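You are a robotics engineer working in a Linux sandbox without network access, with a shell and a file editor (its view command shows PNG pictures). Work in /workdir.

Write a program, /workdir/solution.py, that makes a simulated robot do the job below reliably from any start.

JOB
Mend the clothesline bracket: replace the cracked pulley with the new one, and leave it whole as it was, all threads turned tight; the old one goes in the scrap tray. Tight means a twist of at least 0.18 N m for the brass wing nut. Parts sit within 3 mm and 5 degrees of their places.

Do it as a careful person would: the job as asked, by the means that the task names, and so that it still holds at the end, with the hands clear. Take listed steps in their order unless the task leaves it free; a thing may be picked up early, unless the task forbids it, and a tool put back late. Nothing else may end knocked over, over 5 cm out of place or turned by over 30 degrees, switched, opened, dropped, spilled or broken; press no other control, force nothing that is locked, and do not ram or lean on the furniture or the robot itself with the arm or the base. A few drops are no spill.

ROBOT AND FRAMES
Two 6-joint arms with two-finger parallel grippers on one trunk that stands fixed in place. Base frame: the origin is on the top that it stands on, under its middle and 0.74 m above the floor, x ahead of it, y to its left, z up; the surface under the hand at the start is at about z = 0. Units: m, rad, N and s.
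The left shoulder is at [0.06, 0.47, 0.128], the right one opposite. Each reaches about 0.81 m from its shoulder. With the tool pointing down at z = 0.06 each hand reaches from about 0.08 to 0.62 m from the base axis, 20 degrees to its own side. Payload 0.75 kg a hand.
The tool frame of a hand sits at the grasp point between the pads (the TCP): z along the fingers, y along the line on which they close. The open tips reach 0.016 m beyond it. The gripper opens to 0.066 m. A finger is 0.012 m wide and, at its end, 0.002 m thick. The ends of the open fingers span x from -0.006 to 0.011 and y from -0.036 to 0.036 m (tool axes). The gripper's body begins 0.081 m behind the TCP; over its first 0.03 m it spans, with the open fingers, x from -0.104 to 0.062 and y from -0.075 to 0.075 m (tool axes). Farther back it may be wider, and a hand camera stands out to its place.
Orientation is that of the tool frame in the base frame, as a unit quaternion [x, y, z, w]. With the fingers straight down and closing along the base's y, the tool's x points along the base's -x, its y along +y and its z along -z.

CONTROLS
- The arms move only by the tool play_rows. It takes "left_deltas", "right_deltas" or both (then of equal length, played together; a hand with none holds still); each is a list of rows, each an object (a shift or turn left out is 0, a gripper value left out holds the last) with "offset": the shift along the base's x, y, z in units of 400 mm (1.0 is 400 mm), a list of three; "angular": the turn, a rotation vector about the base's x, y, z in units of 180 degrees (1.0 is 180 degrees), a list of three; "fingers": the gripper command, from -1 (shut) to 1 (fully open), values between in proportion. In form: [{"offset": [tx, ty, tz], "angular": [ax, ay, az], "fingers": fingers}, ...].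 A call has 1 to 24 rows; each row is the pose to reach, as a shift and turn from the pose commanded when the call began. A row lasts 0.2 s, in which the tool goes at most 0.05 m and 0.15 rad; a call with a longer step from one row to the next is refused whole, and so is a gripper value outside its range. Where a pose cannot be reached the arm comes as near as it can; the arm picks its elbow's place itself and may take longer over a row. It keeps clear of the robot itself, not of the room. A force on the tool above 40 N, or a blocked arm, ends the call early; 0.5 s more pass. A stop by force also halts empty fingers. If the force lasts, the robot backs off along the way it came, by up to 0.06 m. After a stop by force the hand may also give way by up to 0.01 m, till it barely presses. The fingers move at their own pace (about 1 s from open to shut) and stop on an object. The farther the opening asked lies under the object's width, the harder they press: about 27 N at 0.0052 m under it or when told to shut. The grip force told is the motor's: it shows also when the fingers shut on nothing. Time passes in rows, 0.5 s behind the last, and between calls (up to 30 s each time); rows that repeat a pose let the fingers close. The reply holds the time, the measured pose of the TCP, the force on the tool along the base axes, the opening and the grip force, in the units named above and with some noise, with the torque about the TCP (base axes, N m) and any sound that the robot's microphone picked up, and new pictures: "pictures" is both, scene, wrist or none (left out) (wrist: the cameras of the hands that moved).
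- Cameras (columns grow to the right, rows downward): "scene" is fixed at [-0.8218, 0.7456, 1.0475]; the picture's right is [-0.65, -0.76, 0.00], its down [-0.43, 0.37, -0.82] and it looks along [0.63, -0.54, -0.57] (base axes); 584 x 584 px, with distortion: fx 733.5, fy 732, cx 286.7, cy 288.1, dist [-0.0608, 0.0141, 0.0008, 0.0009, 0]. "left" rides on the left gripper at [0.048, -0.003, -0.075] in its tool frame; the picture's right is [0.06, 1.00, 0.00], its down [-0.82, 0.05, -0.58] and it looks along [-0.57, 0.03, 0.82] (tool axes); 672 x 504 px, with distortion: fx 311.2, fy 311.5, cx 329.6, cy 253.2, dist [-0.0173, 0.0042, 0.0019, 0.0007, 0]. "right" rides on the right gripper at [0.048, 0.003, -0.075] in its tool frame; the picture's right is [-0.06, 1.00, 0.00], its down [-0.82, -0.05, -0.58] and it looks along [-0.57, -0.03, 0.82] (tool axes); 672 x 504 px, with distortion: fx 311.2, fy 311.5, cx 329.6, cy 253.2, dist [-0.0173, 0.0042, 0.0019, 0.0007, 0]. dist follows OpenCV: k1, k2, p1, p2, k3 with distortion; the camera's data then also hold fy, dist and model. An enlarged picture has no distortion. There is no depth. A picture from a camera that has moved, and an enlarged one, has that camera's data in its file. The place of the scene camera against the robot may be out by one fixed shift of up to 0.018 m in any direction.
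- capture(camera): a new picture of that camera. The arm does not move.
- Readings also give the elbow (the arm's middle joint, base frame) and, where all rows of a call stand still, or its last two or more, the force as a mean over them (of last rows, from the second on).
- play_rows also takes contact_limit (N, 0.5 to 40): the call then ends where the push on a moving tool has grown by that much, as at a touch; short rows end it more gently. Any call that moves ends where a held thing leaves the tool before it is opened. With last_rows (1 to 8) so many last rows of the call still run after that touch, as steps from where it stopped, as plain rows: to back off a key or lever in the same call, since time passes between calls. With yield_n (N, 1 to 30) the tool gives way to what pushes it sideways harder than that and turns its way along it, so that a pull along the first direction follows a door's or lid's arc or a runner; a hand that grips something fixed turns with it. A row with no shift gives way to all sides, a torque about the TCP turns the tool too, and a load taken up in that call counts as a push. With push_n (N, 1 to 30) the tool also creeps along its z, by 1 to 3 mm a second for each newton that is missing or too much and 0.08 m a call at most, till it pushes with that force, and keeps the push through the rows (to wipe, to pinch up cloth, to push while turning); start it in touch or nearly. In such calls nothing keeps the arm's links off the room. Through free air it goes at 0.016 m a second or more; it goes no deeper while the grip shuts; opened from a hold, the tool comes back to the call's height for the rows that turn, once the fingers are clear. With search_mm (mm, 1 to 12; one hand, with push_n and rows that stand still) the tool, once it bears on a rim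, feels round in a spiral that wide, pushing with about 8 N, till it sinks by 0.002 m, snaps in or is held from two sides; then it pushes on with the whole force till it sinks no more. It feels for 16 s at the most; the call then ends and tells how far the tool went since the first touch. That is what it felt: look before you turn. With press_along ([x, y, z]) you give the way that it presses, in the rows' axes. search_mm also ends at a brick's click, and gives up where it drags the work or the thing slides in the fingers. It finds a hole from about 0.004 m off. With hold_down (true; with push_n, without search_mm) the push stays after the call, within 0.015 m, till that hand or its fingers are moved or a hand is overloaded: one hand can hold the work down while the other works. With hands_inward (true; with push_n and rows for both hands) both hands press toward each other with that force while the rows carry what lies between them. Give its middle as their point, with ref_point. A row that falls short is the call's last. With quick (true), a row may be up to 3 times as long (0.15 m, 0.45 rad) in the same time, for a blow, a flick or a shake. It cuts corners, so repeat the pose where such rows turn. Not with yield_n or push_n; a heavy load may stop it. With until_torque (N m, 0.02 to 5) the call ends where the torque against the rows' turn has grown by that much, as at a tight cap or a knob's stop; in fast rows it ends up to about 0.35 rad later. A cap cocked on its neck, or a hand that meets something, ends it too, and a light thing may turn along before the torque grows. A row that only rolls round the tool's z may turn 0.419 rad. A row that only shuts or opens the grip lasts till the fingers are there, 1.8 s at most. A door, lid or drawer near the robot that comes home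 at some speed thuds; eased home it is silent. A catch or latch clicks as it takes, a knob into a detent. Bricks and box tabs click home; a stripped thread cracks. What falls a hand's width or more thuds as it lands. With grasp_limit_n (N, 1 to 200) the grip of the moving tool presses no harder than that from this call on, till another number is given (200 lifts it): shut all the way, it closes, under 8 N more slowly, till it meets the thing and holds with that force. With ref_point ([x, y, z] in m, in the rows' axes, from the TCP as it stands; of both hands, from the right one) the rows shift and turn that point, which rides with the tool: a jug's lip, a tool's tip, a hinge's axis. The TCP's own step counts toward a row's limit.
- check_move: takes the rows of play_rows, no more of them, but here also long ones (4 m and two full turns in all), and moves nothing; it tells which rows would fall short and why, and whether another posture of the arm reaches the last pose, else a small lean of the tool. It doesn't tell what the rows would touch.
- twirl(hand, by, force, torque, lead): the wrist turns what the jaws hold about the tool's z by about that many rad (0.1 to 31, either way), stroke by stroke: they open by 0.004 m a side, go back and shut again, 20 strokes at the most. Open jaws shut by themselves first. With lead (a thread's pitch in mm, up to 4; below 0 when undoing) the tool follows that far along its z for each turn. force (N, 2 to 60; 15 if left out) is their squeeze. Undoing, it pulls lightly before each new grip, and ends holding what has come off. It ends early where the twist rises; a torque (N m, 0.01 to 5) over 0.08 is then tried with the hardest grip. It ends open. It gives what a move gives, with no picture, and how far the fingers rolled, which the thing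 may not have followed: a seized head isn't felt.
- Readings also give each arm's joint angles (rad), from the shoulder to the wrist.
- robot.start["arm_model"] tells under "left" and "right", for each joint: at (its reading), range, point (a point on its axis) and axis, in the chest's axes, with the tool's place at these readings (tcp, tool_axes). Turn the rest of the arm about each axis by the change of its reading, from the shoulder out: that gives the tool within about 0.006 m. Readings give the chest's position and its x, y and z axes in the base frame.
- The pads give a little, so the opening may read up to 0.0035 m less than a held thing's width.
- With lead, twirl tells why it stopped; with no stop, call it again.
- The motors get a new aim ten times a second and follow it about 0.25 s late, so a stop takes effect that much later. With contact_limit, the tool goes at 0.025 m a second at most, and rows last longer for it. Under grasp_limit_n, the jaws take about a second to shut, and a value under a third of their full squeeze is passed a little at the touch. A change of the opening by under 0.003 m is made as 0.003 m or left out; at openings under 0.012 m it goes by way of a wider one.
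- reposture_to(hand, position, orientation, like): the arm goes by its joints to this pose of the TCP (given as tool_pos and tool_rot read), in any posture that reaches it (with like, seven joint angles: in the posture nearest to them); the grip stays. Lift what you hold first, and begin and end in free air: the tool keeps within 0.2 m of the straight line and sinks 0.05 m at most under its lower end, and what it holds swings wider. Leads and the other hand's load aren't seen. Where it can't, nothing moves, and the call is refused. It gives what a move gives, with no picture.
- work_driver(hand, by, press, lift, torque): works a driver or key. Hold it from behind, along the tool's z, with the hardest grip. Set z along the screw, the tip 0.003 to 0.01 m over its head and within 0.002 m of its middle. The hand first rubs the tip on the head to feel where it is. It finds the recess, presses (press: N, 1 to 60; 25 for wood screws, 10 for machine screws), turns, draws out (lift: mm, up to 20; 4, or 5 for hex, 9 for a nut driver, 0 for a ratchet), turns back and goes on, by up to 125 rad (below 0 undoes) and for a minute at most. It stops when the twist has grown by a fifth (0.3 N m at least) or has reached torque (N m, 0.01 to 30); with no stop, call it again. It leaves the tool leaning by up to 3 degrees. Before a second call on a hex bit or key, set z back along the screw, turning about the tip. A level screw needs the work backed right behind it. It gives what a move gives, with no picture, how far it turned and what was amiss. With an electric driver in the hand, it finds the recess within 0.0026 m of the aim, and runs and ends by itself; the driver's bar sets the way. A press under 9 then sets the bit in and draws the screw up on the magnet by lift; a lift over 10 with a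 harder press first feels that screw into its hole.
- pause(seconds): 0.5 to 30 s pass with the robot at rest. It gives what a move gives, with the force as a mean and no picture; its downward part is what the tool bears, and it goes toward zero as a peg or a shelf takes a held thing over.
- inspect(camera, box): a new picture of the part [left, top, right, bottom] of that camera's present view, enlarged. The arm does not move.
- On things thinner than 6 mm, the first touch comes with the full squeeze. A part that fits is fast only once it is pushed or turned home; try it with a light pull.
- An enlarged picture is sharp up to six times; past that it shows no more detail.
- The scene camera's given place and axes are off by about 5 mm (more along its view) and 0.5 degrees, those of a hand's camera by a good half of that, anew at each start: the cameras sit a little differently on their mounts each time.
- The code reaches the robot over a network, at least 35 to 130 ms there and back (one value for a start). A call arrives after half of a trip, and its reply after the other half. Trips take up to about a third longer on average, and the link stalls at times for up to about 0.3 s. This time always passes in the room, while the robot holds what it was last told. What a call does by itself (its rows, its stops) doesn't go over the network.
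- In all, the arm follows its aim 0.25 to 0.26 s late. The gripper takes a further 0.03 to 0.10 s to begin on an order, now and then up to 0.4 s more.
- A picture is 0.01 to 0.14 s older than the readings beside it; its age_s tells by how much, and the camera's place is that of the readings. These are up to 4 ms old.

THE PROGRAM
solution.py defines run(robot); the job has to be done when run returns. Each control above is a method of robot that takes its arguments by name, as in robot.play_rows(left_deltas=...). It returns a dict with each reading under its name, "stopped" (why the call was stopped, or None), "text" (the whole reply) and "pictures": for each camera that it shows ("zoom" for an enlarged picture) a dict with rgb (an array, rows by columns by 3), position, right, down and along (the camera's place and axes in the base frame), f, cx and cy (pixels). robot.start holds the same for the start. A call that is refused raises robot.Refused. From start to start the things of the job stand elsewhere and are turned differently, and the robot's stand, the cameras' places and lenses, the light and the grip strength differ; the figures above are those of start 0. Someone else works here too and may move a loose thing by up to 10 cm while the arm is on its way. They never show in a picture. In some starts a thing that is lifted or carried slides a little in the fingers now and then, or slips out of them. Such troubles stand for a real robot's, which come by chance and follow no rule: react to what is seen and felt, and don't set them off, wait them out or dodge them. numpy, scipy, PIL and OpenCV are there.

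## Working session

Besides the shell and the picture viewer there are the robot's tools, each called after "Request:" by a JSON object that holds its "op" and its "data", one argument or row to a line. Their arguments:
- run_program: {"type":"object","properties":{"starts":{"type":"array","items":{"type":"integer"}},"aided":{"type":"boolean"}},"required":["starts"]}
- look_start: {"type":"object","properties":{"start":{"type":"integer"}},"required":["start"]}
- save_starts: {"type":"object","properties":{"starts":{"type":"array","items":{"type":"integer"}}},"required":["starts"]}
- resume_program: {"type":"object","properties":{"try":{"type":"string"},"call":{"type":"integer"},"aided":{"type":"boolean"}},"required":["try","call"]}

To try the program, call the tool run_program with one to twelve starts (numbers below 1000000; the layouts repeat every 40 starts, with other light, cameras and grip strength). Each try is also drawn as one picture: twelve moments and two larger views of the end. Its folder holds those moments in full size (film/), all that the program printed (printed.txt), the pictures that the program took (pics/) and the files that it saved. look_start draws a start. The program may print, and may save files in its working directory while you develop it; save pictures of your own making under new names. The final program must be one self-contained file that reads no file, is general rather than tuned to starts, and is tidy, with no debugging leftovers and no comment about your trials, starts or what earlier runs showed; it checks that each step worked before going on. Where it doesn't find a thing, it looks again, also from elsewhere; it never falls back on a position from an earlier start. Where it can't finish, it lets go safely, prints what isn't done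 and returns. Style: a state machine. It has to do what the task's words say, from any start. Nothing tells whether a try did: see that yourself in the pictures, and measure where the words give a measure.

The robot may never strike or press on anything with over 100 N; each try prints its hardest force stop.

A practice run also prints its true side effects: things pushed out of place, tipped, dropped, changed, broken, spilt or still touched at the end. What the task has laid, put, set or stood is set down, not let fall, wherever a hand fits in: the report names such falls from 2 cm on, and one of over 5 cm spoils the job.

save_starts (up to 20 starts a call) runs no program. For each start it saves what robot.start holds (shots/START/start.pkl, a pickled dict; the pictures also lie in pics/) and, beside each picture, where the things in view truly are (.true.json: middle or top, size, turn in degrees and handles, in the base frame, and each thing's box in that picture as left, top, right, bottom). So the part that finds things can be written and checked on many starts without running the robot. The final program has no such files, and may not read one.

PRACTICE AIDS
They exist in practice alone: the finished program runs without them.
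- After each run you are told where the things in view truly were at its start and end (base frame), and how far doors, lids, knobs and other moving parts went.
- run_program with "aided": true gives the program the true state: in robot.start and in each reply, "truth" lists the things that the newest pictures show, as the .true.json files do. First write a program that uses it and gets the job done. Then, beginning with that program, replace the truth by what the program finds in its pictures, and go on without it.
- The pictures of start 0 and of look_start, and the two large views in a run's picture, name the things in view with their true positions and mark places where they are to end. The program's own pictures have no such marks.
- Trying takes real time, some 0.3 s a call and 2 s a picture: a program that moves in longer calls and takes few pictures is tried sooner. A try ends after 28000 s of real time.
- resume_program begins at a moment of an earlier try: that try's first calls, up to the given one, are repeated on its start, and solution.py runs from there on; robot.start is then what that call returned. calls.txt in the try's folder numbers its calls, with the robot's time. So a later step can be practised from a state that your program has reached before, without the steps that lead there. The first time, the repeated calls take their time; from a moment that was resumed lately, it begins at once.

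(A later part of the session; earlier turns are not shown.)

```bash
cd /workdir/dev; cat src/00_head.py src/10_shapes.py src/20_sight.py
```

```text
"""Mend the clothesline bracket: swap its cracked pulley for the new one.

The hand cameras are aligned on their own fingers and the arms on the bracket.  Every
loose thing is followed by fitting its shape to the pictures.  A state machine (Job)
picks the next step from what is known about the things and checks each step by sight.
Lengths are in metres, except in the shape tables, which are in millimetres.
"""
import contextlib
import itertools
from collections import Counter, namedtuple

import cv2
import numpy as np
from scipy import ndimage
from scipy.spatial import ConvexHull
from scipy.spatial.transform import Rotation

# ---------------------------------------------------------------- poses

UP = np.array([0.0, 0.0, 1.0])


def turn(vector):
    return cv2.Rodrigues(np.asarray(vector, float))[0]


def frame(rotation, position):
    pose = np.eye(4)
    pose[:3, :3], pose[:3, 3] = rotation, position
    return pose


def at(x=0.0, y=0.0, z=0.0, yaw=0.0):
    return frame(turn([0, 0, yaw]), [x, y, z])


def turned(x=0.0, y=0.0, z=0.0):
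    return frame(turn([x, y, z]), [0, 0, 0])


def inverse(pose):
    return frame(pose[:3, :3].T, -pose[:3, :3].T @ pose[:3, 3])


def apply(pose, points):
    return np.asarray(points) @ pose[:3, :3].T + pose[:3, 3]


def gap(goal, pose):
    """The shift and the turn (six numbers) that bring pose to goal."""
    return np.r_[goal[:3, 3] - pose[:3, 3], Rotation.from_matrix(goal[:3, :3] @ pose[:3, :3].T).as_rotvec()]


def moved(pose, change):
    return frame(turn(change[3:]) @ pose[:3, :3], pose[:3, 3] + change[:3])


def shifted(pose, shift):
    return frame(pose[:3, :3], pose[:3, 3] + shift)


def spun(pose, pivot, angle):
    """The pose turned about the upright line through pivot, anticlockwise from above."""
    return at(*pivot, angle) @ at(*-pivot) @ pose


def level(pose):
    return at(*pose[:3, 3], yaw_of(pose))


def yaw_of(pose):
    return np.arctan2(pose[1, 0], pose[0, 0])


def yaw_from(start, pose):
    return wrap(yaw_of(pose) - yaw_of(start))


def tilt_of(pose):
    return np.arccos(np.clip(pose[2, 2], -1, 1))


def apart(one, other):
    """The level distance between two poses."""
    return np.hypot(*(one[:2, 3] - other[:2, 3]))


def wrap(angle, period=2 * np.pi):
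    return (angle + period / 2) % period - period / 2


def hand_down(x, y, z, yaw=0.0, lean=0.0):
    """A tool pose with the fingers down, leant about the line on which they close."""
    return at(x, y, z, yaw) @ turned(y=np.pi + lean)


# ---------------------------------------------------------------- shapes

# A body is a list of convex parts.  A part without a colour only hides what lies behind
# it.  Its weight tells how surely its outline shows; at 0 the outline is not used.
Part = namedtuple('Part', 'colour points weight', defaults=[1])


def angles(count, span=2 * np.pi):
    return np.arange(count) * span / count


def box(xs, ys, zs):
    return np.array(list(itertools.product(xs, ys, zs))) / 1000


def disc(radius, zs, x=0, y=0, corners=40):
    return np.array([(x + radius * np.cos(a), y + radius * np.sin(a), z) for a in angles(corners) for z in zs]) / 1000


def pulley_body(colour, x=0, z=0):
    return [Part(colour, np.vstack([disc(28, (z + face, z + face + 2.5), x), disc(20, (z + 9,), x)]), weight)
            for face, weight in ((0, 0.3), (15.5, 1))]


def nut_body():
    wing = ((5, 2.8), (10, 3.9), (14.7, 7.7), (18, 12.5), (18, 18.7), (15.5, 20.8), (12.3, 21), (10.8, 19.5), (5.5, 10.5))
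    wings = [np.array([(side * x, y, z) for x, z in wing for y in (-1.6, 1.6)]) / 1000 for side in (-1, 1)]
    return [Part('brass', points) for points in [disc(7, (0, 11), corners=24)] + wings]


def bar_body():
    holes = [Part('hole', disc(3.6, (10.1,), x, corners=16)) for x in (-90, 0, 90)]
    return [Part(None, box((-112, 112), (-12, 12), (0, 9.9))), Part('grey', box((-112, 112), (-12.25, 12.25), (10,)))] + holes


def tray_body():
    corners = itertools.product((-1, 1), repeat=2)
    rings = [disc(9, (z,), sx * (51 - inset), sy * (46 - inset), 16) for sx, sy in corners for z, inset in ((0, 2), (28, 0))]
    return [Part('red', np.vstack(rings))]


def bracket_body():
    """What stays in place: arm, blocks, wall plate, pins and the two sound pulleys."""
    parts = [Part(None, box((-163, 184), (-12.5, 12.5), (31, 55))), Part('grey', box((-160, 184), (-11, 11), (56,)), 0),
             Part(None, box((183, 188), (-41, 41), (3, 84))), Part(None, disc(4, (56.5, 86), corners=8))]
    for x in (-140, 152):
        parts += [Part(None, box((x - 16, x + 16), (-51, 51), (0, 35))), Part(None, box((x - 9, x + 9), (-15, 15), (31, 59)))]
    for x in (-90, 90):
        parts += pulley_body('green', x, 59) + [Part(None, disc(3, (88.2, 102.5), x, corners=8))]
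    return parts


def finger_slice(width, side, height):
    """The corners of a finger's cross-section, so many millimetres behind its tip."""
    inner, outer, z = width * 500, width * 500 + 1.83 + 0.435 * height, 16 - height
    corners = [(-2.35 - 0.361 * height, inner + 0.102 * height), (-2.35 - 0.361 * height, outer),
               (7.6 + 0.203 * height, outer), (7.6 + 0.203 * height, inner + 0.102 * height)]
    return np.array([(x, side * y, z) for x, y in corners]) / 1000


def fingers_body(width):
    return [Part('dark', np.vstack([finger_slice(width, side, height) for height in span]), int(span[0] == 0))
            for side in (-1, 1) for span in ((0, 40), (36, 95))]


def hand_points(width):
    """Points spread over the fingers, their rail, the camera, the handle and the wrist."""
    def grid(*spans):
        return box(*(np.linspace(low, high, 1 + int(np.ceil((high - low) / 16))) for low, high in spans))
    points = []
    for side, height in itertools.product((-1, 1), (0, 6, 12, 20, 28, 36, 45, 55, 65, 80, 95)):
        corners = finger_slice(width, side, min(height, 65))
        corners[:, 2] = (16 - height) / 1000
        corners[2:, 0] += 0.009 * (height >= 55)
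        points += [corners, (corners + np.roll(corners, 1, axis=0)) / 2]
    points += [grid((-24, 24), (-75, 75), (-81, -81)), grid((45, 66), (-22, 22), (-72, -72)),
               box((-24, 0, 24), (-75, 75), (-110,)), box((66,), (-22, 0, 22), (-95,)),
               grid((-110, -30), (-22, 22), (-106, -106)), box((-110,), (-22, 0, 22), (-126, -146)),
               disc(34, (-125, -155, -185, -215), corners=8)]
    return np.vstack(points)


def solid(points):
    """The faces of a convex solid, as rows of outward normal and offset."""
    return np.unique(ConvexHull(points).equations.round(5), axis=0)


def solids_of(body):
    return [solid(part.points) for part in body if np.ptp(part.points[:, 2]) > 0]


def grasp_at(height, yaw, lean=0.0, x=0.0, y=0.0):
    """The tool's pose on a thing when the middle of the pads' ends is at that height on it."""
    return hand_down(x, y, height, yaw, lean) @ at(-0.0023, 0, -0.012)


def resting(kind, spot, tilt):
    """A thing's pose when it lies on a spot, tipped about its x axis."""
    points = apply(turned(x=tilt), kind.points)
    return spot @ at(0, -points[:, 1].mean(), -points[:, 2].min()) @ turned(x=tilt) if tilt else spot


# points: spread over its surface; yaws: turns at which it looks different; width: across the grasp;
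# opening: of the fingers that go round it; grasps: the tool's poses on it, in groups of like ones;
# tilts: about its x axis, at which it may come to lie; girth: the height and width at which it is held then.
Kind = namedtuple('Kind', 'body solids points height yaws width opening grasps tilts girth', defaults=[(), None])


def pulley_kind(colour):
    points = disc(28, (0, 18), corners=16)
    grasps = [[grasp_at(0.007, yaw, lean) for yaw in angles(16)] for lean in np.radians([0, -15, 15, -30, 30])]
    return Kind(pulley_body(colour), [solid(points)], points, 0.018, [0.0], 0.056, 0.066, grasps, (0.5, 1.57), (0.009, 0.056))


HUB = 0.008     # the height at which a wing nut is held
NUT = Kind(nut_body(), solids_of(nut_body()), np.vstack([part.points for part in nut_body()])[::3], 0.021,
           angles(12, np.pi), 0.014, 0.05, [[grasp_at(HUB, yaw) for yaw in angles(2)]], (1.57, 2.03, 3.14), (0.014, 0.036))
BAR = Kind(bar_body(), solids_of(bar_body()), box(np.linspace(-112, 112, 15), (-12, 0, 12), (0, 10)), 0.01,
           angles(24, np.pi), 0.024, 0.05, [[grasp_at(0.006, yaw)] for yaw in angles(2)])
TRAY = Kind(tray_body(),
            [solid(box((side * 54, side * 60), (-55, 55), (0, 28))) for side in (-1, 1)]
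            + [solid(box((-60, 60), (side * 49, side * 55), (0, 28))) for side in (-1, 1)],
            box(np.linspace(-58, 58, 7), np.linspace(-53, 53, 7), (2, 20)), 0.028, angles(12, np.pi), 0.003, 0.024,
            [[grasp_at(0.02, yaw + flip, 0, *apply(at(yaw=yaw), [along, wall, 0])[:2]) for flip in angles(2)
              for yaw, wall in zip(angles(4), (0.053, 0.058) * 2) for along in (-0.03, 0, 0.03)]])
BRACKET = Kind(bracket_body(), solids_of(bracket_body()), None, 0.1, [], 0, 0, [])
POLE = [solid(disc(50, (0, 40), corners=12)),
        solid(np.vstack([disc(42, (40,), corners=12), disc(30, (110,), corners=12)])),
        solid(np.vstack([disc(23, (100,), corners=12), disc(23, (600,), -160, corners=12)]))]


# ---------------------------------------------------------------- sight

WOOD = np.array([180.0, 135.0, 78.0])
# The mix of red, green and blue that falls off across the edge of each colour.  For cream, any change counts.
MIXES = {'green': (-1, 1, 0), 'red': (1, -1.4, 0), 'brass': (0, 0.7, -1), 'grey': (0, -0.7, 1), 'hole': (0, 0.7, -1),
         'dark': (-1, -1, -1)}
Stroke = namedtuple('Stroke', 'part own corners')
Fit = namedtuple('Fit', 'values spread support edges')


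def white_balance(pictures):
    """Channel gains that bring the table top to its standard colour."""
    pixels = np.vstack([cv2.blur(picture['rgb'], (5, 5))[:250:4, ::4].reshape(-1, 3) for picture in pictures]) + 1.0
    red, green, blue = pixels.T
    wood = (red > 50) & (blue < 0.65 * red) & (green > 0.5 * red) & (green < red)
    return WOOD / np.median(pixels[wood], axis=0) if wood.sum() > 100 else np.ones(3)


def camera_pose(picture):
    axes = np.array([picture['right'], picture['down'], picture['along']], float).T
    return frame(Rotation.from_matrix(axes).as_matrix(), picture['position'])


def sample(image, pixels):
    pixels = np.asarray(pixels, np.float32)
    return cv2.remap(image, pixels[..., 0], pixels[..., 1], cv2.INTER_LINEAR, borderMode=cv2.BORDER_REPLICATE)


class View:
    """One picture, with the camera's pose in the room and the bodies known to be in it."""

    def __init__(self, picture, gains):
        self.focus = np.array([picture['f'], picture.get('fy', picture['f'])])
        self.centre = np.array([picture['cx'], picture['cy']])
        matrix = np.eye(3)
        matrix[:2, :2], matrix[:2, 2] = np.diag(self.focus), self.centre
        rgb = cv2.undistort(np.ascontiguousarray(picture['rgb']), matrix, np.array(picture.get('dist', [0] * 5), float))
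        self.size = np.array(rgb.shape[1::-1])
        self.rgb = cv2.GaussianBlur(rgb * gains.astype(np.float32), (0, 0), 0.8)
        r, g, b = cv2.split(self.rgb)
        pale = b - 0.7 * g + 17
        grey = (b > 0.8 * g) & (g > 55) & (r < 1.3 * g) & (r > 0.8 * g)
        # Brass mirrors what is near it, so on steel or under the hand it is only yellower than its surroundings.
        blueness = (b + 4) / (g + 1)
        light, dim = (cv2.morphologyEx(image, cv2.MORPH_BLACKHAT, np.ones((51, 51))) for image in (pale, blueness))
        self.shows = {
            'green': g - r > 0.08 * (g + r) + 3,
            'red': r > 1.9 * g + 10,
            'brass': ((pale < -14) | (pale < 15) & (light > 32) | (blueness < 0.3) & (dim > 0.18)) & (r > 1.1 * g),
            'grey': grey,
            'cream': (g > 0.83 * r) & (g < r) & (b * r < g * (1.85 * g - 0.8 * r)) & (b < 0.88 * g) & (b > 0.5 * g) & (g > 45),
            'hole': ~grey,
            'dark': np.maximum(r, b) < 75,
            'wood': (abs(r - 1.22 * g - 15) < 12 + np.maximum(pale, 0)) & (pale > -15) & (b < 0.87 * g) & (r > 1.15 * g) & (g > 45)}
        self.pose = np.eye(4)
        self.below = []     # (body, pose) of the things in the room
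        self.above = []     # (body, pose) of the fingers and of what they hold

    def pixels(self, points):
        """Where points given in the camera's axes show."""
        return points[..., :2] / np.maximum(points[..., 2:], 1e-4) * self.focus + self.centre

    def inside(self, pixels, margin=3):
        return ((pixels > margin) & (pixels < self.size - 1 - margin)).all(axis=-1)

    def ground(self, pixel, height):
        """The point at that height which shows at the pixel, or None above the horizon."""
        ray = self.pose[:3, :3] @ np.r_[(pixel - self.centre) / self.focus, 1]
        return self.pose[:3, 3] + ray * (height - self.pose[2, 3]) / ray[2] if ray[2] < -0.2 else None

    def corners(self, part, pose):
        """The corners of a part's outline, in the camera's axes."""
        points = apply(inverse(self.pose) @ pose, part.points)
        behind = points[:, 2] < 0.01
        if behind.all():
            return None
        if behind.any():
            a, b = points[behind][:, None], points[~behind][None]
            cuts = a + (b - a) * (0.01 - a[..., 2:]) / (b[..., 2:] - a[..., 2:])
            points = np.vstack([points[~behind], cuts.reshape(-1, 3)])
        return points[cv2.convexHull(self.pixels(points).astype(np.float32), returnPoints=False)[:, 0]]

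    def paint(self, body=(), pose=None, held=False):
        """Draw all parts from the bottom up.  Gives them and, per pixel, the number of the top one."""
        def parts(bodies, own=False):
            return [(part, where, own) for parts, where in bodies for part in parts]

        def height(layer):
            heights = apply(layer[1], layer[0].points)[:, 2]
            return -1 if layer[0].colour == 'red' else min(heights.mean(), heights.min() + 0.006)     # things lie in the tray
        own = parts([(body, pose)], True)
        layers = sorted(parts(self.below) + own * (not held), key=height) + parts(self.above) + own * held
        strokes, numbers = [], np.full(self.size[::-1], -1, np.int16)
        for part, where, is_own in layers:
            corners = self.corners(part, where)
            if corners is None:
                continue
            outline = np.round(self.pixels(corners) * 8).astype(np.int32)
            cv2.fillConvexPoly(numbers, outline, len(strokes), shift=3)
            if not is_own and part.colour in (None, 'dark', 'brass'):
                cv2.polylines(numbers, [outline], True, len(strokes), 4, shift=3)
            strokes.append(Stroke(part, is_own, corners))
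        return strokes, numbers

    def outline(self, body, pose, held):
        """Points on the body's visible edges: per part, in the body's axes, with pixels and normals."""
        strokes, numbers = self.paint(body, pose, held)
        colours = np.array([stroke.part.colour for stroke in strokes] + [None])
        for number, (part, own, corners) in enumerate(strokes):
            if not (own and part.colour and part.weight):
                continue
            ends = np.vstack([corners, corners[:1]])
            path = self.pixels(ends)
            sides = np.diff(path, axis=0)
            length = np.r_[0, np.cumsum(np.hypot(*sides.T) + 1e-9)]
            spots = np.arange(1, length[-1], 4.0 if length[-1] > 200 else 2.5)
            pixels = np.c_[np.interp(spots, length, path[:, 0]), np.interp(spots, length, path[:, 1])]
            depths = 1 / np.interp(spots, length, 1 / ends[:, 2])
            normals = (sides[:, ::-1] * [1, -1] / np.diff(length)[:, None])[np.searchsorted(length, spots) - 1]
            keep = self.inside(pixels, 5)
            pixels, depths, normals = pixels[keep], depths[keep], normals[keep]
            inner, outer = (numbers[tuple(np.round(pixels + step * normals).astype(int).T[::-1])] for step in (-1.5, 2.5))
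            keep = (colours[inner] == part.colour) & (outer < number) & (colours[outer] != part.colour)
            if keep.any():
                points = np.c_[(pixels - self.centre) / self.focus, np.ones(len(pixels))] * depths[:, None]
                yield part, apply(inverse(pose) @ self.pose, points[keep]), pixels[keep], normals[keep]

    def edges(self, colour, pixels, normals, reach):
        """For each point, how far along its normal the colour ends, or NaN if it does not."""
        steps = np.arange(-reach - 2, reach + 2.1, 0.5)
        lines = pixels[:, None] + normals[:, None] * steps[:, None]
        rgb, shows = sample(self.rgb, lines), sample(self.shows[colour].view(np.uint8), lines) > 0
        change = rgb[:, 3:-5] - rgb[:, 5:-3]
        fall = change @ MIXES[colour] if colour in MIXES else np.linalg.norm(change, axis=2)
        # Shadows on the table may pass for brass, so there a steep fall is enough.
        ends = ~shows[:, 8:] | (colour == 'brass') & (fall > 3)
        proper = (shows[:, :-8] | shows[:, 2:-6]) & ends & self.inside(lines[:, 4:-4])
        worth = fall * proper / (1 + (steps[4:-4] / reach) ** 2)
        rows, best = np.arange(len(pixels)), np.clip(worth.argmax(axis=1), 1, fall.shape[1] - 2)
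        a, b, c = (fall[rows, best + k] for k in (-1, 0, 1))
        offsets = steps[4:-4][best] + 0.5 * np.clip((a - c) / np.minimum(2 * (a - 2 * b + c), -1e-6), -1, 1)
        return np.where(proper[rows, best] & (b > 2), offsets, np.nan)

    def match(self, body, pose, reach, held=False):
        """Slide the body's picture by up to reach pixels.  Gives the best agreement (up to 1) and its pose."""
        strokes, numbers = self.paint(body, pose, held)
        own = [number for number, stroke in enumerate(strokes) if stroke.own]
        if not own:
            return 0.0, pose
        numbers = numbers[::2, ::2]
        covered = np.array([not stroke.own and number > own[0] for number, stroke in enumerate(strokes)] + [False])[numbers]
        alone = np.full(np.add(numbers.shape, 2 * reach), -1, np.int16)
        for number in own:
            outline = np.round((self.pixels(strokes[number].corners) / 2 + reach) * 8).astype(np.int32)
            cv2.fillConvexPoly(alone, outline, number, shift=3)
        left, top, wide, high = cv2.boundingRect(cv2.dilate((alone >= 0).view(np.uint8), np.ones((9, 9))))
        half, total, most = reach // 2, 0.0, 0.0
        for colour in {part.colour for part in body} - {None, 'hole'}:
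            is_colour = np.array([stroke.part.colour == colour for stroke in strokes] + [False])
            area = is_colour[alone[top:top + high, left:left + wide]].astype(np.float32)
            if area.sum() < 4:
                continue
            rim = cv2.dilate(area, np.ones((7, 7))) - area
            template = area / area.sum() - rim / max(rim.sum(), 1)
            foreign = is_colour[numbers] & ~np.isin(numbers, own)
            seen = np.pad(np.where(covered | foreign, 0, self.shows[colour][::2, ::2] - 0.5).astype(np.float32), reach + half)
            total = total + cv2.matchTemplate(seen[top:top + high + 2 * half, left:left + wide + 2 * half], template, cv2.TM_CCORR)
            most += 1
        if not most:
            return 0.0, pose
        _, best, _, spot = cv2.minMaxLoc(total)
        middle = apply(pose, np.vstack([part.points for part in body if part.colour]).mean(axis=0))
        there = self.ground(self.pixels(apply(inverse(self.pose), middle)) + 2 * (np.array(spot) - half), middle[2])
        return (0.0, pose) if there is None else (best / most, shifted(pose, there - middle))

    def fit(self, body, place, spread, start=None, held=False, reaches=(10, 6, 3, 2)):
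        """Fit the body's outline to the picture.

        place(values) gives the body's pose; the values are expected round zero, with the
        covariance spread @ spread.T.  The first edges are sought from the pose start.
        """
        x, camera = np.zeros(spread.shape[1]), inverse(self.pose)
        for reach in reaches:
            traces = list(self.outline(body, place(spread @ x) if start is None else start, held))
            if not traces:
                return Fit(spread @ x, spread, 0.0, 0)
            offsets = np.concatenate([self.edges(part.colour, pixels, normals, reach) for part, _, pixels, normals in traces])
            found = np.isfinite(offsets)
            points, pixels, normals = (np.vstack([trace[k] for trace in traces])[found] for k in (1, 2, 3))
            targets = (pixels * normals).sum(axis=1) + offsets[found]

            def misses(x):
                return (self.pixels(apply(camera @ place(spread @ x), points)) * normals).sum(axis=1) - targets
            for scale in (100 if start is not None else reach, reach / 2, reach / 4):
                miss = misses(x)
                slopes = np.array([misses(x + step) - miss for step in np.eye(len(x)) * 1e-3]).T * 1e3
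                weighted = slopes.T / (1 + (miss / scale) ** 2)
                normal = weighted @ slopes + np.eye(len(x))
                x = x - np.linalg.solve(normal, weighted @ miss + x)
            start = None
        good, weights = abs(misses(x)) < 1.2, np.concatenate([[part.weight] * len(points) for part, points, _, _ in traces])
        return Fit(spread @ x, spread @ np.linalg.inv(np.linalg.cholesky(normal)).T, weights[found][good].sum() / weights.sum(), good.sum())

    def blobs(self, colour, height):
        """The places at that height of the patches of a colour that no known body explains."""
        strokes, numbers = self.paint()
        unexplained = self.shows[colour] & np.array([stroke.part.colour not in (colour, 'dark') for stroke in strokes] + [True])[numbers]
        _, _, stats, middles = cv2.connectedComponentsWithStats(cv2.dilate(unexplained.view(np.uint8), np.ones((3, 3))))
        for area, middle in zip(stats[1:, cv2.CC_STAT_AREA], middles[1:]):
            point = self.ground(middle, height)
            if point is not None and area > 40:
                distance = np.linalg.norm(point - self.pose[:3, 3])
                depth = (point - self.pose[:3, 3]) @ self.pose[:3, 2]
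                yield point, area * depth ** 3 / distance / self.focus.prod()
```

```bash
cd /workdir/dev; cat src/30_arm.py src/40_room.py
```

```text
# ---------------------------------------------------------------- arms

class Trouble(Exception):
    """A step did not go as planned."""


class Arm:
    """One arm.  Its poses are the best guess of the true ones: the readings plus the slack.

    The slack is six joint offsets and a shift of the base; sightings of the bracket update it.
    """

    JOINTS = [0, 1, 3, 4, 5, 6]
    SHAKE = np.array([1, 1.5, -1.3, 1, 1, 1]) * 0.014

    def __init__(self, robot, side):
        self.robot, self.side = robot, side
        model, chest = robot.start['arm_model'][side], np.array(robot.start['chest position'])
        self.rest = np.array(model['at'])[self.JOINTS]
        self.limits = np.array(model['range'])[self.JOINTS]
        self.pivots = np.array(model['point'])[self.JOINTS] + chest
        self.axes = np.array(model['axis'])[self.JOINTS]
        self.axes /= np.linalg.norm(self.axes, axis=1, keepdims=True)
        self.rest_pose = frame(Rotation.from_matrix(np.array(model['tool_axes']).T).as_matrix(), model['tcp'] + chest)
        self.shoulder = self.pivots[1]
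        self.outward = np.sign(self.shoulder[1])
        self.slack, self.aligned_at = np.zeros(9), self.rest
        self.load = None
        self.read(robot.start)
        self.aim = self.joints
        self.listed_mount = inverse(self.chain(self.joints)[0]) @ camera_pose(robot.start['pictures'][side])
        self.mount, self.gains = self.listed_mount, np.ones(3)

    def chain(self, joints):
        """The tool's pose as the robot would read it, and its Jacobian."""
        pose, pivots, axes = np.eye(4), np.empty((6, 3)), np.empty((6, 3))
        for k, (pivot, axis, angle) in enumerate(zip(self.pivots, self.axes, joints - self.rest)):
            pivots[k], axes[k], rotation = apply(pose, pivot), pose[:3, :3] @ axis, turn(axis * angle)
            pose = pose @ frame(rotation, pivot - rotation @ pivot)
        pose = pose @ self.rest_pose
        return pose, np.vstack([np.cross(axes, pose[:3, 3] - pivots).T, axes.T])

    def solve(self, goal, joints):
        """Joint angles near the given ones at which the tool reads goal, and what is left over."""
        for _ in range(25):
            pose, jacobian = self.chain(joints)
            error = gap(goal, pose)
            if abs(error).max() < 1e-5:
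                break
            step = np.linalg.solve(jacobian.T @ jacobian + 1e-6 * np.eye(6), jacobian.T @ error)
            joints = joints + step * min(1, 0.5 / abs(step).max())
        return joints, abs(error).max()

    def where(self, joints, change=0.0):
        slack = self.slack + change
        return shifted(self.chain(joints + slack[:6])[0], slack[6:])

    @property
    def pose(self):
        return self.where(self.joints)

    def joints_for(self, pose, near=None, margin=0.02):
        """Joint angles that put the tool at pose, or None if there are none within the limits."""
        seed = (self.rest if near is None else near).copy()
        seed[2] = max(seed[2], 0.3)
        if near is None:
            old, new = (np.arctan2(*(p[:3, 3] - self.shoulder)[1::-1]) for p in (self.rest_pose, pose))
            seed[0] += wrap(new - old) * self.axes[0, 2]
            now, jacobian = self.chain(seed)
            seed[5] += wrap(yaw_of(pose) - yaw_of(now)) * np.sign(jacobian[5, 5])
        joints, error = self.solve(shifted(pose, -self.slack[6:]), seed + self.slack[:6])
        joints = joints - self.slack[:6]
        if near is None:
            joints[5] = wrap(joints[5])
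        within = (joints > self.limits[:, 0] + margin).all() and (joints < self.limits[:, 1] - margin).all()
        return joints if error < 1e-4 and within else None

    def must_reach(self, pose, near):
        joints = self.joints_for(pose, near)
        if joints is None:
            raise Trouble(f'the {self.side} hand cannot reach {pose[:3, 3].round(3)}')
        return joints

    def strain(self, pose):
        """How awkward the pose is for this arm: 0 at an easy reach, 1 when stretched or folded."""
        reach = np.linalg.norm(pose[:3, 3] - 0.2 * pose[:3, 2] - self.shoulder)
        return ((reach - 0.38) / 0.19) ** 4 if reach < 0.585 else np.inf

    def between(self, start, end, step):
        """Poses on the straight line between two postures, each with joint angles close to it."""
        a, b = self.where(start)[:3, 3], self.where(end)[:3, 3]
        turning = sum(np.linalg.norm(gap(self.where(start + (end - start) * (k + 1) / 4),
                                         self.where(start + (end - start) * k / 4))[3:]) for k in range(4))
        count = int(max(np.linalg.norm(b - a) / step, turning / 0.11)) + 1
        for share in np.arange(1, count + 1) / count:
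            joints = start + share * (end - start)
            yield frame(self.where(joints)[:3, :3], a + share * (b - a)), joints

    def line(self, start, end, step):
        return [self.solve(shifted(pose, -self.slack[6:]), joints + self.slack[:6])[0] - self.slack[:6]
                for pose, joints in self.between(start, end, step)]

    def overhead(self, joints):
        """A few postures on the way from the present one to another, well above the table."""
        lifted = np.array([0, -0.25, 0, 0, 0, 0])
        return [self.aim + (joints - self.aim) * share + lifted * np.sin(np.pi * share) for share in np.linspace(0.125, 1, 8)]

    def rows(self, path):
        start, rows, last = self.chain(self.aim)[0], [], np.zeros(3)
        for joints in path:
            change = gap(self.chain(joints)[0], start)
            axis = change[3:] / max(np.linalg.norm(change[3:]), 1e-9)
            last = change[3:] + axis * 2 * np.pi * round(axis @ (last - change[3:]) / (2 * np.pi))
            rows.append({'offset': (change[:3] / 0.4).tolist(), 'angular': (last / np.pi).tolist()})
        return rows

    def accepts(self, path, alone=False):
        """Whether the robot could follow the path without meeting itself; alone: once the other arm has made way."""
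        picks = np.unique(np.linspace(0, len(path) - 1, 24).round().astype(int))
        try:
            reply = self.robot.check_move(**{self.side + '_deltas': self.rows([path[k] for k in picks])})
        except self.robot.Refused:
            return False
        return 'fall short' not in reply['text'] or alone and 'it does with the' in reply['text']

    def read(self, reply):
        reading = frame(Rotation.from_quat(reply[self.side + '_tool_rot']).as_matrix(), reply[self.side + '_tool_pos'])
        self.joints = self.solve(reading, np.array(reply[self.side + '_joint angles'])[self.JOINTS])[0]
        self.width = reply[self.side + '_width']
        self.force, self.torque = np.array(reply[self.side + '_force']), np.array(reply[self.side + '_torque'])

    def play(self, path, opening=None, **options):
        """Go through the joint angles in path.  Gives False if one of the options ended it early."""
        for first in range(0, len(path), 24):
            rows = self.rows(path[first:first + 24])
            if opening is not None:
                rows = [dict(row, fingers=opening / 0.033 - 1) for row in rows]
            width, reply = self.width, self.robot.play_rows(**{self.side + '_deltas': rows}, **options)
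            self.read(reply)
            stop, goal = reply['stopped'] or '', path[first:first + 24][-1]
            short = 'out of reach' in reply['text']
            self.aim = self.joints if stop or short or 'push_n' in options else goal
            if self.load and ('left the tool' in stop or self.width < width - 0.004):
                raise Trouble(f'the {self.load.name} slipped in the fingers')
            if short and abs(goal - self.joints).max() > 0.2 or stop and not options:
                raise Trouble(f'the {self.side} arm fell short: {stop or "out of reach"}')
            if stop:
                return False
        return True

    def glide(self, pose, step=0.012, **options):
        return self.play(self.line(self.aim, self.must_reach(pose, self.aim), step), **options)

    def shift(self, shift, step=0.012, **options):
        return self.glide(shifted(self.where(self.aim), shift), step, **options)

    def settle(self, pose, tolerance=0.0012):
        """Come to rest at pose.  A fading shake frees the joints from their friction."""
        goal = self.must_reach(pose, self.aim)
        for trust in (0.9, 0.6, 0.6):
            self.play(self.line(self.aim, goal, 0.012) + [goal + self.SHAKE * (1 - k / 12) * (-1) ** k for k in range(13)])
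            self.aim = self.aim + trust * (self.joints - self.aim)
            if np.linalg.norm(self.force) > 20:
                raise Trouble(f'the {self.side} hand bears on something')
            if np.linalg.norm(gap(pose, self.pose)[:3]) < tolerance:
                break

    def fingers(self, opening):
        self.play([self.aim] * 2, opening)

    def let_go(self, opening):
        self.load = None
        self.fingers(opening)

    def relax(self):
        """Take the load off a hand that bears on something: a stop on contact resets its aim."""
        self.shift(-0.006 * UP, 0.001, contact_limit=1)

    def seek(self):
        """Press straight down and feel round in a spiral till the held thing sinks."""
        if self.play([self.aim] * 2, push_n=8, press_along=[0, 0, -1], search_mm=5):
            self.relax()

    def rise(self, height, **options):
        """Go up; a stretched arm draws in as it does."""
        pose = shifted(self.where(self.aim), UP * height)
        inward = (self.shoulder - pose[:3, 3]) * [0.06, 0.06, 0]
        return self.glide(shifted(pose, inward * (self.strain(pose) == np.inf)), **options)

    def twist(self, pivot, angle, rise=0.0, **options):
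        """Turn the hand about the upright line through pivot, anticlockwise from above."""
        start, path, count = self.where(self.aim), [self.aim], int(abs(angle) / 0.135) + 1
        for share in np.arange(1, count + 1) / count:
            path.append(self.must_reach(shifted(spun(start, pivot, angle * share), UP * rise * share), path[-1]))
        return self.play(path[1:], **options)

    def rolled(self, joints, angle):
        """The joint angles with the wrist alone turned, anticlockwise from above."""
        return joints + np.r_[np.zeros(5), angle * np.sign(self.chain(joints)[1][5, 5])]

    def roll(self, angle):
        count = int(abs(angle) / 0.4) + 1
        self.play([self.rolled(self.aim, angle * k / count) for k in range(1, count + 1)])

    def capture(self):
        """A picture with the arm's own readings, which the camera's listed place may miss by millimetres."""
        return dict(self.robot.capture(camera=self.side)['pictures'][self.side], joints=self.joints)

    def view(self, picture=None):
        picture = picture or self.capture()
        view = View(picture, self.gains)
        view.arm, view.width, view.joints = self, self.width, picture['joints']
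        return view

    def align_camera(self, picture):
        """Find where the camera truly sits, from the outline of the open fingers."""
        view, body = View(picture, self.gains), fingers_body(self.width)
        view.pose = self.listed_mount
        fit = view.fit(body, lambda x: view.pose @ inverse(moved(view.pose, x)), np.diag([0.003] * 3 + [0.005] * 3),
                       view.match(body, np.eye(4), 40, True)[1], True, (12, 8, 4, 2, 2))
        if fit.support > 0.7:
            self.mount = moved(self.listed_mount, fit.values)
        return fit.support > 0.7


# ---------------------------------------------------------------- the room

class Thing:
    """A loose thing.  Its place is 'seat', 'table', 'tray', 'hand', 'astray' (tipped or on the bracket) or None (unknown)."""

    def __init__(self, name, kind, seat=None, place=None):
        self.name, self.kind, self.seat, self.place = name, kind, seat, place
        self.pose = None        # in the room, as last seen
        self.in_hand = None     # in the tool's axes, while it is held
        self.tight = place == 'seat'

    def seen_at(self, pose):
        """All things look alike after half a turn, so take the way round that is nearer to the last one."""
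        flipped = self.pose is not None and abs(yaw_from(self.pose, pose)) > np.pi / 2
        self.pose = pose @ at(yaw=np.pi * flipped)


class Room:
    """What is known about the table and the things on it."""

    CELL, CORNER, CELLS = 0.005, np.array([-0.35, -0.7]), (220, 280)

    def __init__(self, arms):
        self.arms, self.bracket = arms, None
        # The covariance of the bracket's x, y and yaw and of both arms' slack.
        self.doubt = np.diag(np.square([0.03, 0.03, 0.1] + 2 * [0.03, 0.03, 0.03, 0.04, 0.04, 0.04, 0.002, 0.002, 0.002]))
        self.nuts = [Thing('wing nut', NUT, at(x, 0, 0.088), 'seat') for x in (-0.09, 0.09)]
        self.bar = Thing('keeper bar', BAR, at(z=0.078), 'seat')
        self.old = Thing('cracked pulley', pulley_kind('cream'), at(z=0.059), 'seat')
        self.new = Thing('new pulley', pulley_kind('green'), at(z=0.059))
        self.tray = Thing('scrap tray', TRAY)
        self.things = self.nuts + [self.bar, self.old, self.new, self.tray]
        self.free = np.zeros(self.CELLS, bool)
        self.margin = np.ones(self.CELLS)

    def seat_of(self, thing):
        return self.bracket @ thing.seat

    def offset(self, thing):
        return thing.pose[:3, 3] - self.seat_of(thing)[:3, 3]

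    def classify(self, thing):
        """Tell from a thing's pose whether it is on its seat, in the tray, on the table or astray."""
        thing.place = 'table' if thing.pose[2, 3] < 0.025 and tilt_of(thing.pose) < 0.2 else 'astray'
        if thing is self.tray or tilt_of(thing.pose) > 0.3:
            return
        offset = self.offset(thing)
        if np.hypot(*offset[:2]) < 0.008 and -0.008 < offset[2] < (0.012 if thing.kind is NUT else 0.006):
            thing.place = 'seat'
        elif thing is self.old and (abs(apply(inverse(self.tray.pose), thing.pose[:3, 3])) < [0.032, 0.028, 0.012]).all():
            thing.place = 'tray'

    def lying(self, without=()):
        return [thing for thing in self.things
                if thing.place not in (None, 'hand') and thing.pose is not None and thing not in without]

    def furnish(self, view, without=(), bracket=True):
        """Tell the view where its camera is and what else is in sight."""
        arm = view.arm
        view.tool = arm.where(view.joints)
        view.pose = view.tool @ arm.mount
        view.below = [(thing.kind.body, thing.pose) for thing in self.lying(without)]
        if bracket and self.bracket is not None:
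            view.below.append((BRACKET.body, self.bracket))
        view.above = [(fingers_body(view.width), view.tool)]
        if arm.load and arm.load not in without:
            view.above.append((arm.load.kind.body, view.tool @ arm.load.in_hand))

    def assembly(self):
        """The bracket with the pulley and bar that sit on it, as one body."""
        seated = [thing for thing in (self.old, self.new, self.bar) if thing.place == 'seat']
        parts = [part._replace(points=apply(thing.seat, part.points), weight=part.weight * (part.colour != 'cream'))
                 for thing in seated for part in thing.kind.body]
        return BRACKET.body + parts, seated

    def put_bracket(self, pose):
        for thing in self.things:
            if thing.place == 'seat':
                thing.pose = pose @ (thing.seat if self.bracket is None else inverse(self.bracket) @ thing.pose)
        self.bracket = pose

    def find_bracket(self, views):
        """Look for two green pulleys with the bar between them, and take the clearest sighting."""
        body, sightings = self.assembly()[0], []
        for view in views:
            self.furnish(view)
            spots = [point for point, area in view.blobs('green', 0.07) if 2e-4 < area < 5e-3 and np.hypot(*point[:2]) < 0.6]
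            guesses = [at(*(a + b)[:2] / 2, 0, np.arctan2(*(a - b)[1::-1]) + error) for a, b in itertools.combinations(spots, 2)
                       if 0.14 < np.linalg.norm(a - b) < 0.24 for error in (-0.2, -0.1, 0, 0.1, 0.2)]
            sightings.append(self.sight(view, body, guesses, 30, (0.02, 0.02, 0.02, 0.04, 0.04, 0.1)))
        quality, pose = max(sightings, key=lambda sighting: sighting[0])
        if quality < 80 or abs(pose[2, 3]) > 0.04:
            return False
        self.put_bracket(at(*apply(pose, 0.08 * UP)[:2], 0, yaw_of(pose)))
        aligned = [view for view in views if self.align(view)]
        # The steel arm is longer at the end that bears the wall plate.
        votes = 0
        for view, end in itertools.product(aligned, (-1, 1)):
            self.furnish(view)
            pixels = view.pixels(apply(inverse(view.pose) @ self.bracket, box(np.arange(170, 181, 2) * end, (-5, 0, 5), (56,))))
            votes += end * (view.inside(pixels) & (sample(view.shows['grey'].view(np.uint8), pixels[None])[0] > 0)).sum()
        if votes < 0:
            self.put_bracket(self.bracket @ at(yaw=np.pi))
        return True

    def align(self, view):
        """Update the arms' slack and the bracket's pose from what the view shows of the bracket."""
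        arm, (body, seated) = view.arm, self.assembly()
        self.furnish(view, seated, bracket=False)
        first = 3 + 9 * self.arms.index(arm)
        drift = np.zeros(len(self.doubt))
        drift[first:first + 6] = 0.003 + 0.015 * min(np.linalg.norm((view.joints - arm.aligned_at) * [1, 1, 1, 1, 1, 0.2]), 1)
        spread = np.linalg.cholesky(self.doubt + np.diag(drift ** 2))

        def bracket(x):
            return moved(self.bracket, np.r_[x[:2], 0, 0, 0, x[2]])

        def seen(x):
            return view.tool @ inverse(arm.where(view.joints, x[first:first + 9])) @ bracket(x)
        score, match = view.match(body, self.bracket, 50)
        for start in [match] * int(score > 0.15) + [None]:
            fit = view.fit(body, seen, spread, start)
            if fit.support > 0.65 and fit.edges > 40 and np.linalg.norm(np.linalg.solve(spread, fit.values)) < 6:
                self.put_bracket(bracket(fit.values))
                self.doubt, arm.aligned_at = fit.spread @ fit.spread.T, view.joints
                for each, change in zip(self.arms, fit.values[3:].reshape(2, 9)):
                    each.slack = each.slack + change
                return True
        return False

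    @staticmethod
    def trace(view, body, pose, spread):
        """Fit the body's outline from that pose.  Gives the fit's quality (0 if it fails) and pose."""
        fit = view.fit(body, lambda x: moved(pose, x), np.diag(spread))
        return fit.edges * fit.support ** 3 * (fit.support > 0.65 and fit.edges > 15), moved(pose, fit.values)

    def sight(self, view, body, guesses, reach, spread):
        """Slide the guesses to where they match, and trace the body from the most promising ones."""
        matches = sorted((view.match(body, guess, reach) for guess in guesses), key=lambda match: -match[0])
        if body is BAR.body and matches:
            # Only its ends tell where the bar lies lengthwise, and they may be far from the guess.
            matches = sorted((view.match(body, matches[0][1] @ at(x), reach) for x in np.arange(-0.12, 0.13, 0.02)),
                             key=lambda match: -match[0])
        least = 0.1 if body is TRAY.body else 0.2       # a held pulley hides most of the tray
        traces = [self.trace(view, body, pose, spread) for score, pose in matches[:4] if score > max(least, 0.6 * matches[0][0])]
        return max(traces, key=lambda trace: trace[0], default=(0, None))

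    def follow(self, view, thing):
        """Look for a thing where it was last seen, and close by."""
        self.furnish(view, [thing])
        body, last, is_round = thing.kind.body, level(thing.pose), len(thing.kind.yaws) == 1
        spread, stages = (0.01, 0.01, 0.004, 0.02, 0.02, 0.001 if is_round else 0.3), [([0], 40), (thing.kind.yaws, 80)]
        if thing is self.tray:
            # From close by, too little of it shows to tell its height.
            last[2, 3], spread, stages[0] = 0, (0.01, 0.01, 0.002, 0.02, 0.02, 0.3), (angles(2, np.pi), 40)
        elif thing is self.bar and thing.place == 'seat':
            last, spread, stages = frame(last[:3, :3], self.seat_of(thing)[:3, 3]), (0.001, 0.001, 0.002, 0.01, 0.01, 0.02), []
        elif thing.place == 'astray':
            last, spread, stages = thing.pose, (0.01, 0.01, 0.006, 0.12, 0.12, 0.3), stages[:1]
        quality, pose = self.trace(view, body, last, spread)
        for yaws, reach in stages:
            other = self.sight(view, body, [last @ at(yaw=yaw) for yaw in yaws], reach, spread)
            if other[0] > 1.25 * quality:
                quality, pose = other
            if quality:
                break
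        if quality and thing.place == 'astray' and last[2, 3] < 0.03:
            # On the table it keeps its tilt; a change comes from the slack of a leaning hand.
            old, new = (apply(each, thing.kind.points).mean(axis=0) for each in (last, pose))
            pose = shifted(spun(last, old, yaw_from(last, pose)), new - old)
        if quality:
            thing.seen_at(pose)
        return quality > 0

    def search(self, views, thing, fallen=False):
        """Look for a thing anywhere on the table, and take its clearest sighting.

        A thing that has fallen may also lie tipped over, or on the bracket.
        """
        kind, best, found = thing.kind, 0, None
        colour = next(part.colour for part in kind.body if part.colour)
        size, tilts = np.prod(np.ptp(kind.points, axis=0)[:2]), (0, *kind.tilts * fallen)
        for view, height in itertools.product(views, (0, 0.06, 0.088) if fallen else (0,)):
            self.furnish(view, [thing])
            spots = sorted(((abs(np.log(area / size)), point) for point, area in view.blobs(colour, height + kind.height / 2)
                            if 0.12 * size < area < 2.5 * size and np.hypot(*point[:2]) < 0.62), key=lambda spot: spot[0])
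            points = ([thing.pose[:3, 3]] if fallen else []) + [point for _, point in spots]
            for point, tilt in itertools.product([point for point in points if self.bears(point, height)][:8], tilts):
                guesses = [resting(kind, at(*point[:2], height, yaw), tilt) for yaw in (angles(18) if tilt else kind.yaws)]
                sway = 0.15 if tilt or height else 0.03
                quality, pose = self.sight(view, kind.body, guesses, 60, (0.02, 0.02, 0.008, sway, sway, 0.3))
                is_level = quality and tilt_of(pose) < 0.15
                worth = quality * (1.35 if is_level else 1) * (height == 0 or quality > 22)     # the bracket's screws are brass too
                if worth > best and self.may_lie(thing, pose) and self.on_wood(view, thing, pose):
                    best, found = worth, level(pose) if is_level else pose
        if best:
            lowest = apply(found, kind.points)[:, 2].min()
            thing.seen_at(shifted(found, -UP * lowest * (lowest < 0.03)))
            self.classify(thing)
        return best > 0

    def bears(self, point, height):
        """Whether there is something to lie on at that height there: the table or the bracket."""
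        along, across, _ = abs(apply(inverse(self.bracket), point))
        return abs(height) < 0.03 or 0.03 < height < 0.115 and along < 0.2 and across < 0.04

    def may_lie(self, thing, pose):
        """Whether the thing could be at rest at that pose, and not inside another one."""
        points = apply(pose, thing.kind.points)
        solid_enough = thing is self.tray or self.distances(points[None], [thing], False)[0, 1:].min() > -0.007
        twin = any(other.kind is thing.kind and apart(other.pose, pose) < 0.012 for other in self.lying([thing]))
        return solid_enough and not twin and self.bears(points.mean(axis=0), points[:, 2].min())

    @staticmethod
    def on_wood(view, thing, pose):
        """Whether the table or known things show round the thing, as they do not round a printed one."""
        strokes, numbers = view.paint(thing.kind.body, pose)
        own = np.array([stroke.own for stroke in strokes] + [False])[numbers]
        ring = (cv2.dilate(own.view(np.uint8), np.ones((21, 21))) > 0) & ~own
        return ring.any() and (view.shows['wood'] | (numbers >= 0))[ring].mean() > 0.5

    def measure_hold(self, view, thing):
        """Find how the thing sits in the fingers.  It may have swung round between their pads."""
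        self.furnish(view, [thing])
        spread = np.diag([0.004, 0.0007, 0.004, 0.02, 0.15, 0.3 if thing.kind is NUT else 0.03])
        pad, best, found = at(z=0.012), 0.55, None
        for tilt in (0, -0.35, 0.35, -0.7, 0.7):
            guess = pad @ turned(y=tilt) @ inverse(pad) @ thing.in_hand
            start = view.match(thing.kind.body, view.tool @ guess, 30, True)[1] if thing.kind is not BAR else None
            fit = view.fit(thing.kind.body, lambda x: view.tool @ moved(guess, x), spread, start, True, (14, 8, 5, 3, 2))
            if fit.support > best and fit.edges > 25:
                best, found = fit.support, moved(guess, fit.values)
            if best > 0.65:
                break
        if found is not None:
            thing.in_hand = found
        return found is not None

    def cells(self):
        return np.dstack([np.moveaxis(np.indices(self.CELLS), 0, -1) * self.CELL + self.CORNER, np.zeros(self.CELLS)])

    def map_table(self, views):
        """Mark where bare table was seen.  Anything else that is not a known thing is an obstacle."""
        cells = self.cells()
        for view in views:
            self.furnish(view)
            points = apply(inverse(view.pose), cells)
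            pixels, wood = view.pixels(points), view.shows['wood'] & (view.paint()[1] < 0)
            seen = (points[..., 2] > 0) & view.inside(pixels) & (sample(wood.view(np.uint8), np.clip(pixels, 0, 2000)) > 0)
            self.free |= ndimage.binary_opening(seen, iterations=2)
        known = self.distances(cells.reshape(-1, 1, 3) + 0.02 * UP, unknown=False).min(axis=1).reshape(self.CELLS) < 0.035
        if self.tray.pose is not None:
            known |= np.linalg.norm(cells - self.tray.pose[:3, 3], axis=2) < 0.05
        patches = ndimage.label(ndimage.binary_closing(self.free | known, iterations=2))[0]
        low = patches == np.bincount(patches[patches > 0]).argmax()
        self.margin = (ndimage.distance_transform_edt(low) - ndimage.distance_transform_edt(~low)) * self.CELL

    def lookup(self, grid, points):
        index = np.clip(np.round((points[..., :2] - self.CORNER) / self.CELL).astype(int), 0, np.subtract(self.CELLS, 1))
        return grid[index[..., 0], index[..., 1]]

    def distances(self, points, without=(), unknown=True):
        """For each cloud of points, how near it comes to each obstacle."""
        if points.size > 60000 and len(points) > 1:
            return np.vstack([self.distances(half, without, unknown) for half in np.array_split(points, 2)])
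        obstacles = [(POLE, np.eye(4))] + [(thing.kind.solids, thing.pose) for thing in self.lying(without)]
        if self.bracket is not None:
            obstacles.append((BRACKET.solids, self.bracket))
        columns = []
        for solids, pose in obstacles:
            local = apply(inverse(pose), points.reshape(-1, 3)).astype(np.float32).T
            gaps = [(faces[:, :3].astype(np.float32) @ local + faces[:, 3:].astype(np.float32)).max(axis=0) for faces in solids]
            columns.append(np.min(gaps, axis=0).reshape(len(points), -1).min(axis=1))
        if unknown:
            # What was not seen as table may rise as high as a standing leaflet: surely if steeply, perhaps sheer.
            z, margin = points[..., 2], self.lookup(self.margin, points)
            sheer, steep = (np.maximum(margin + slope * z, z - 0.27).min(axis=1) for slope in (0, 0.32))
            columns.append(np.clip(0.008, sheer, steep))
        return np.array(columns).T
```

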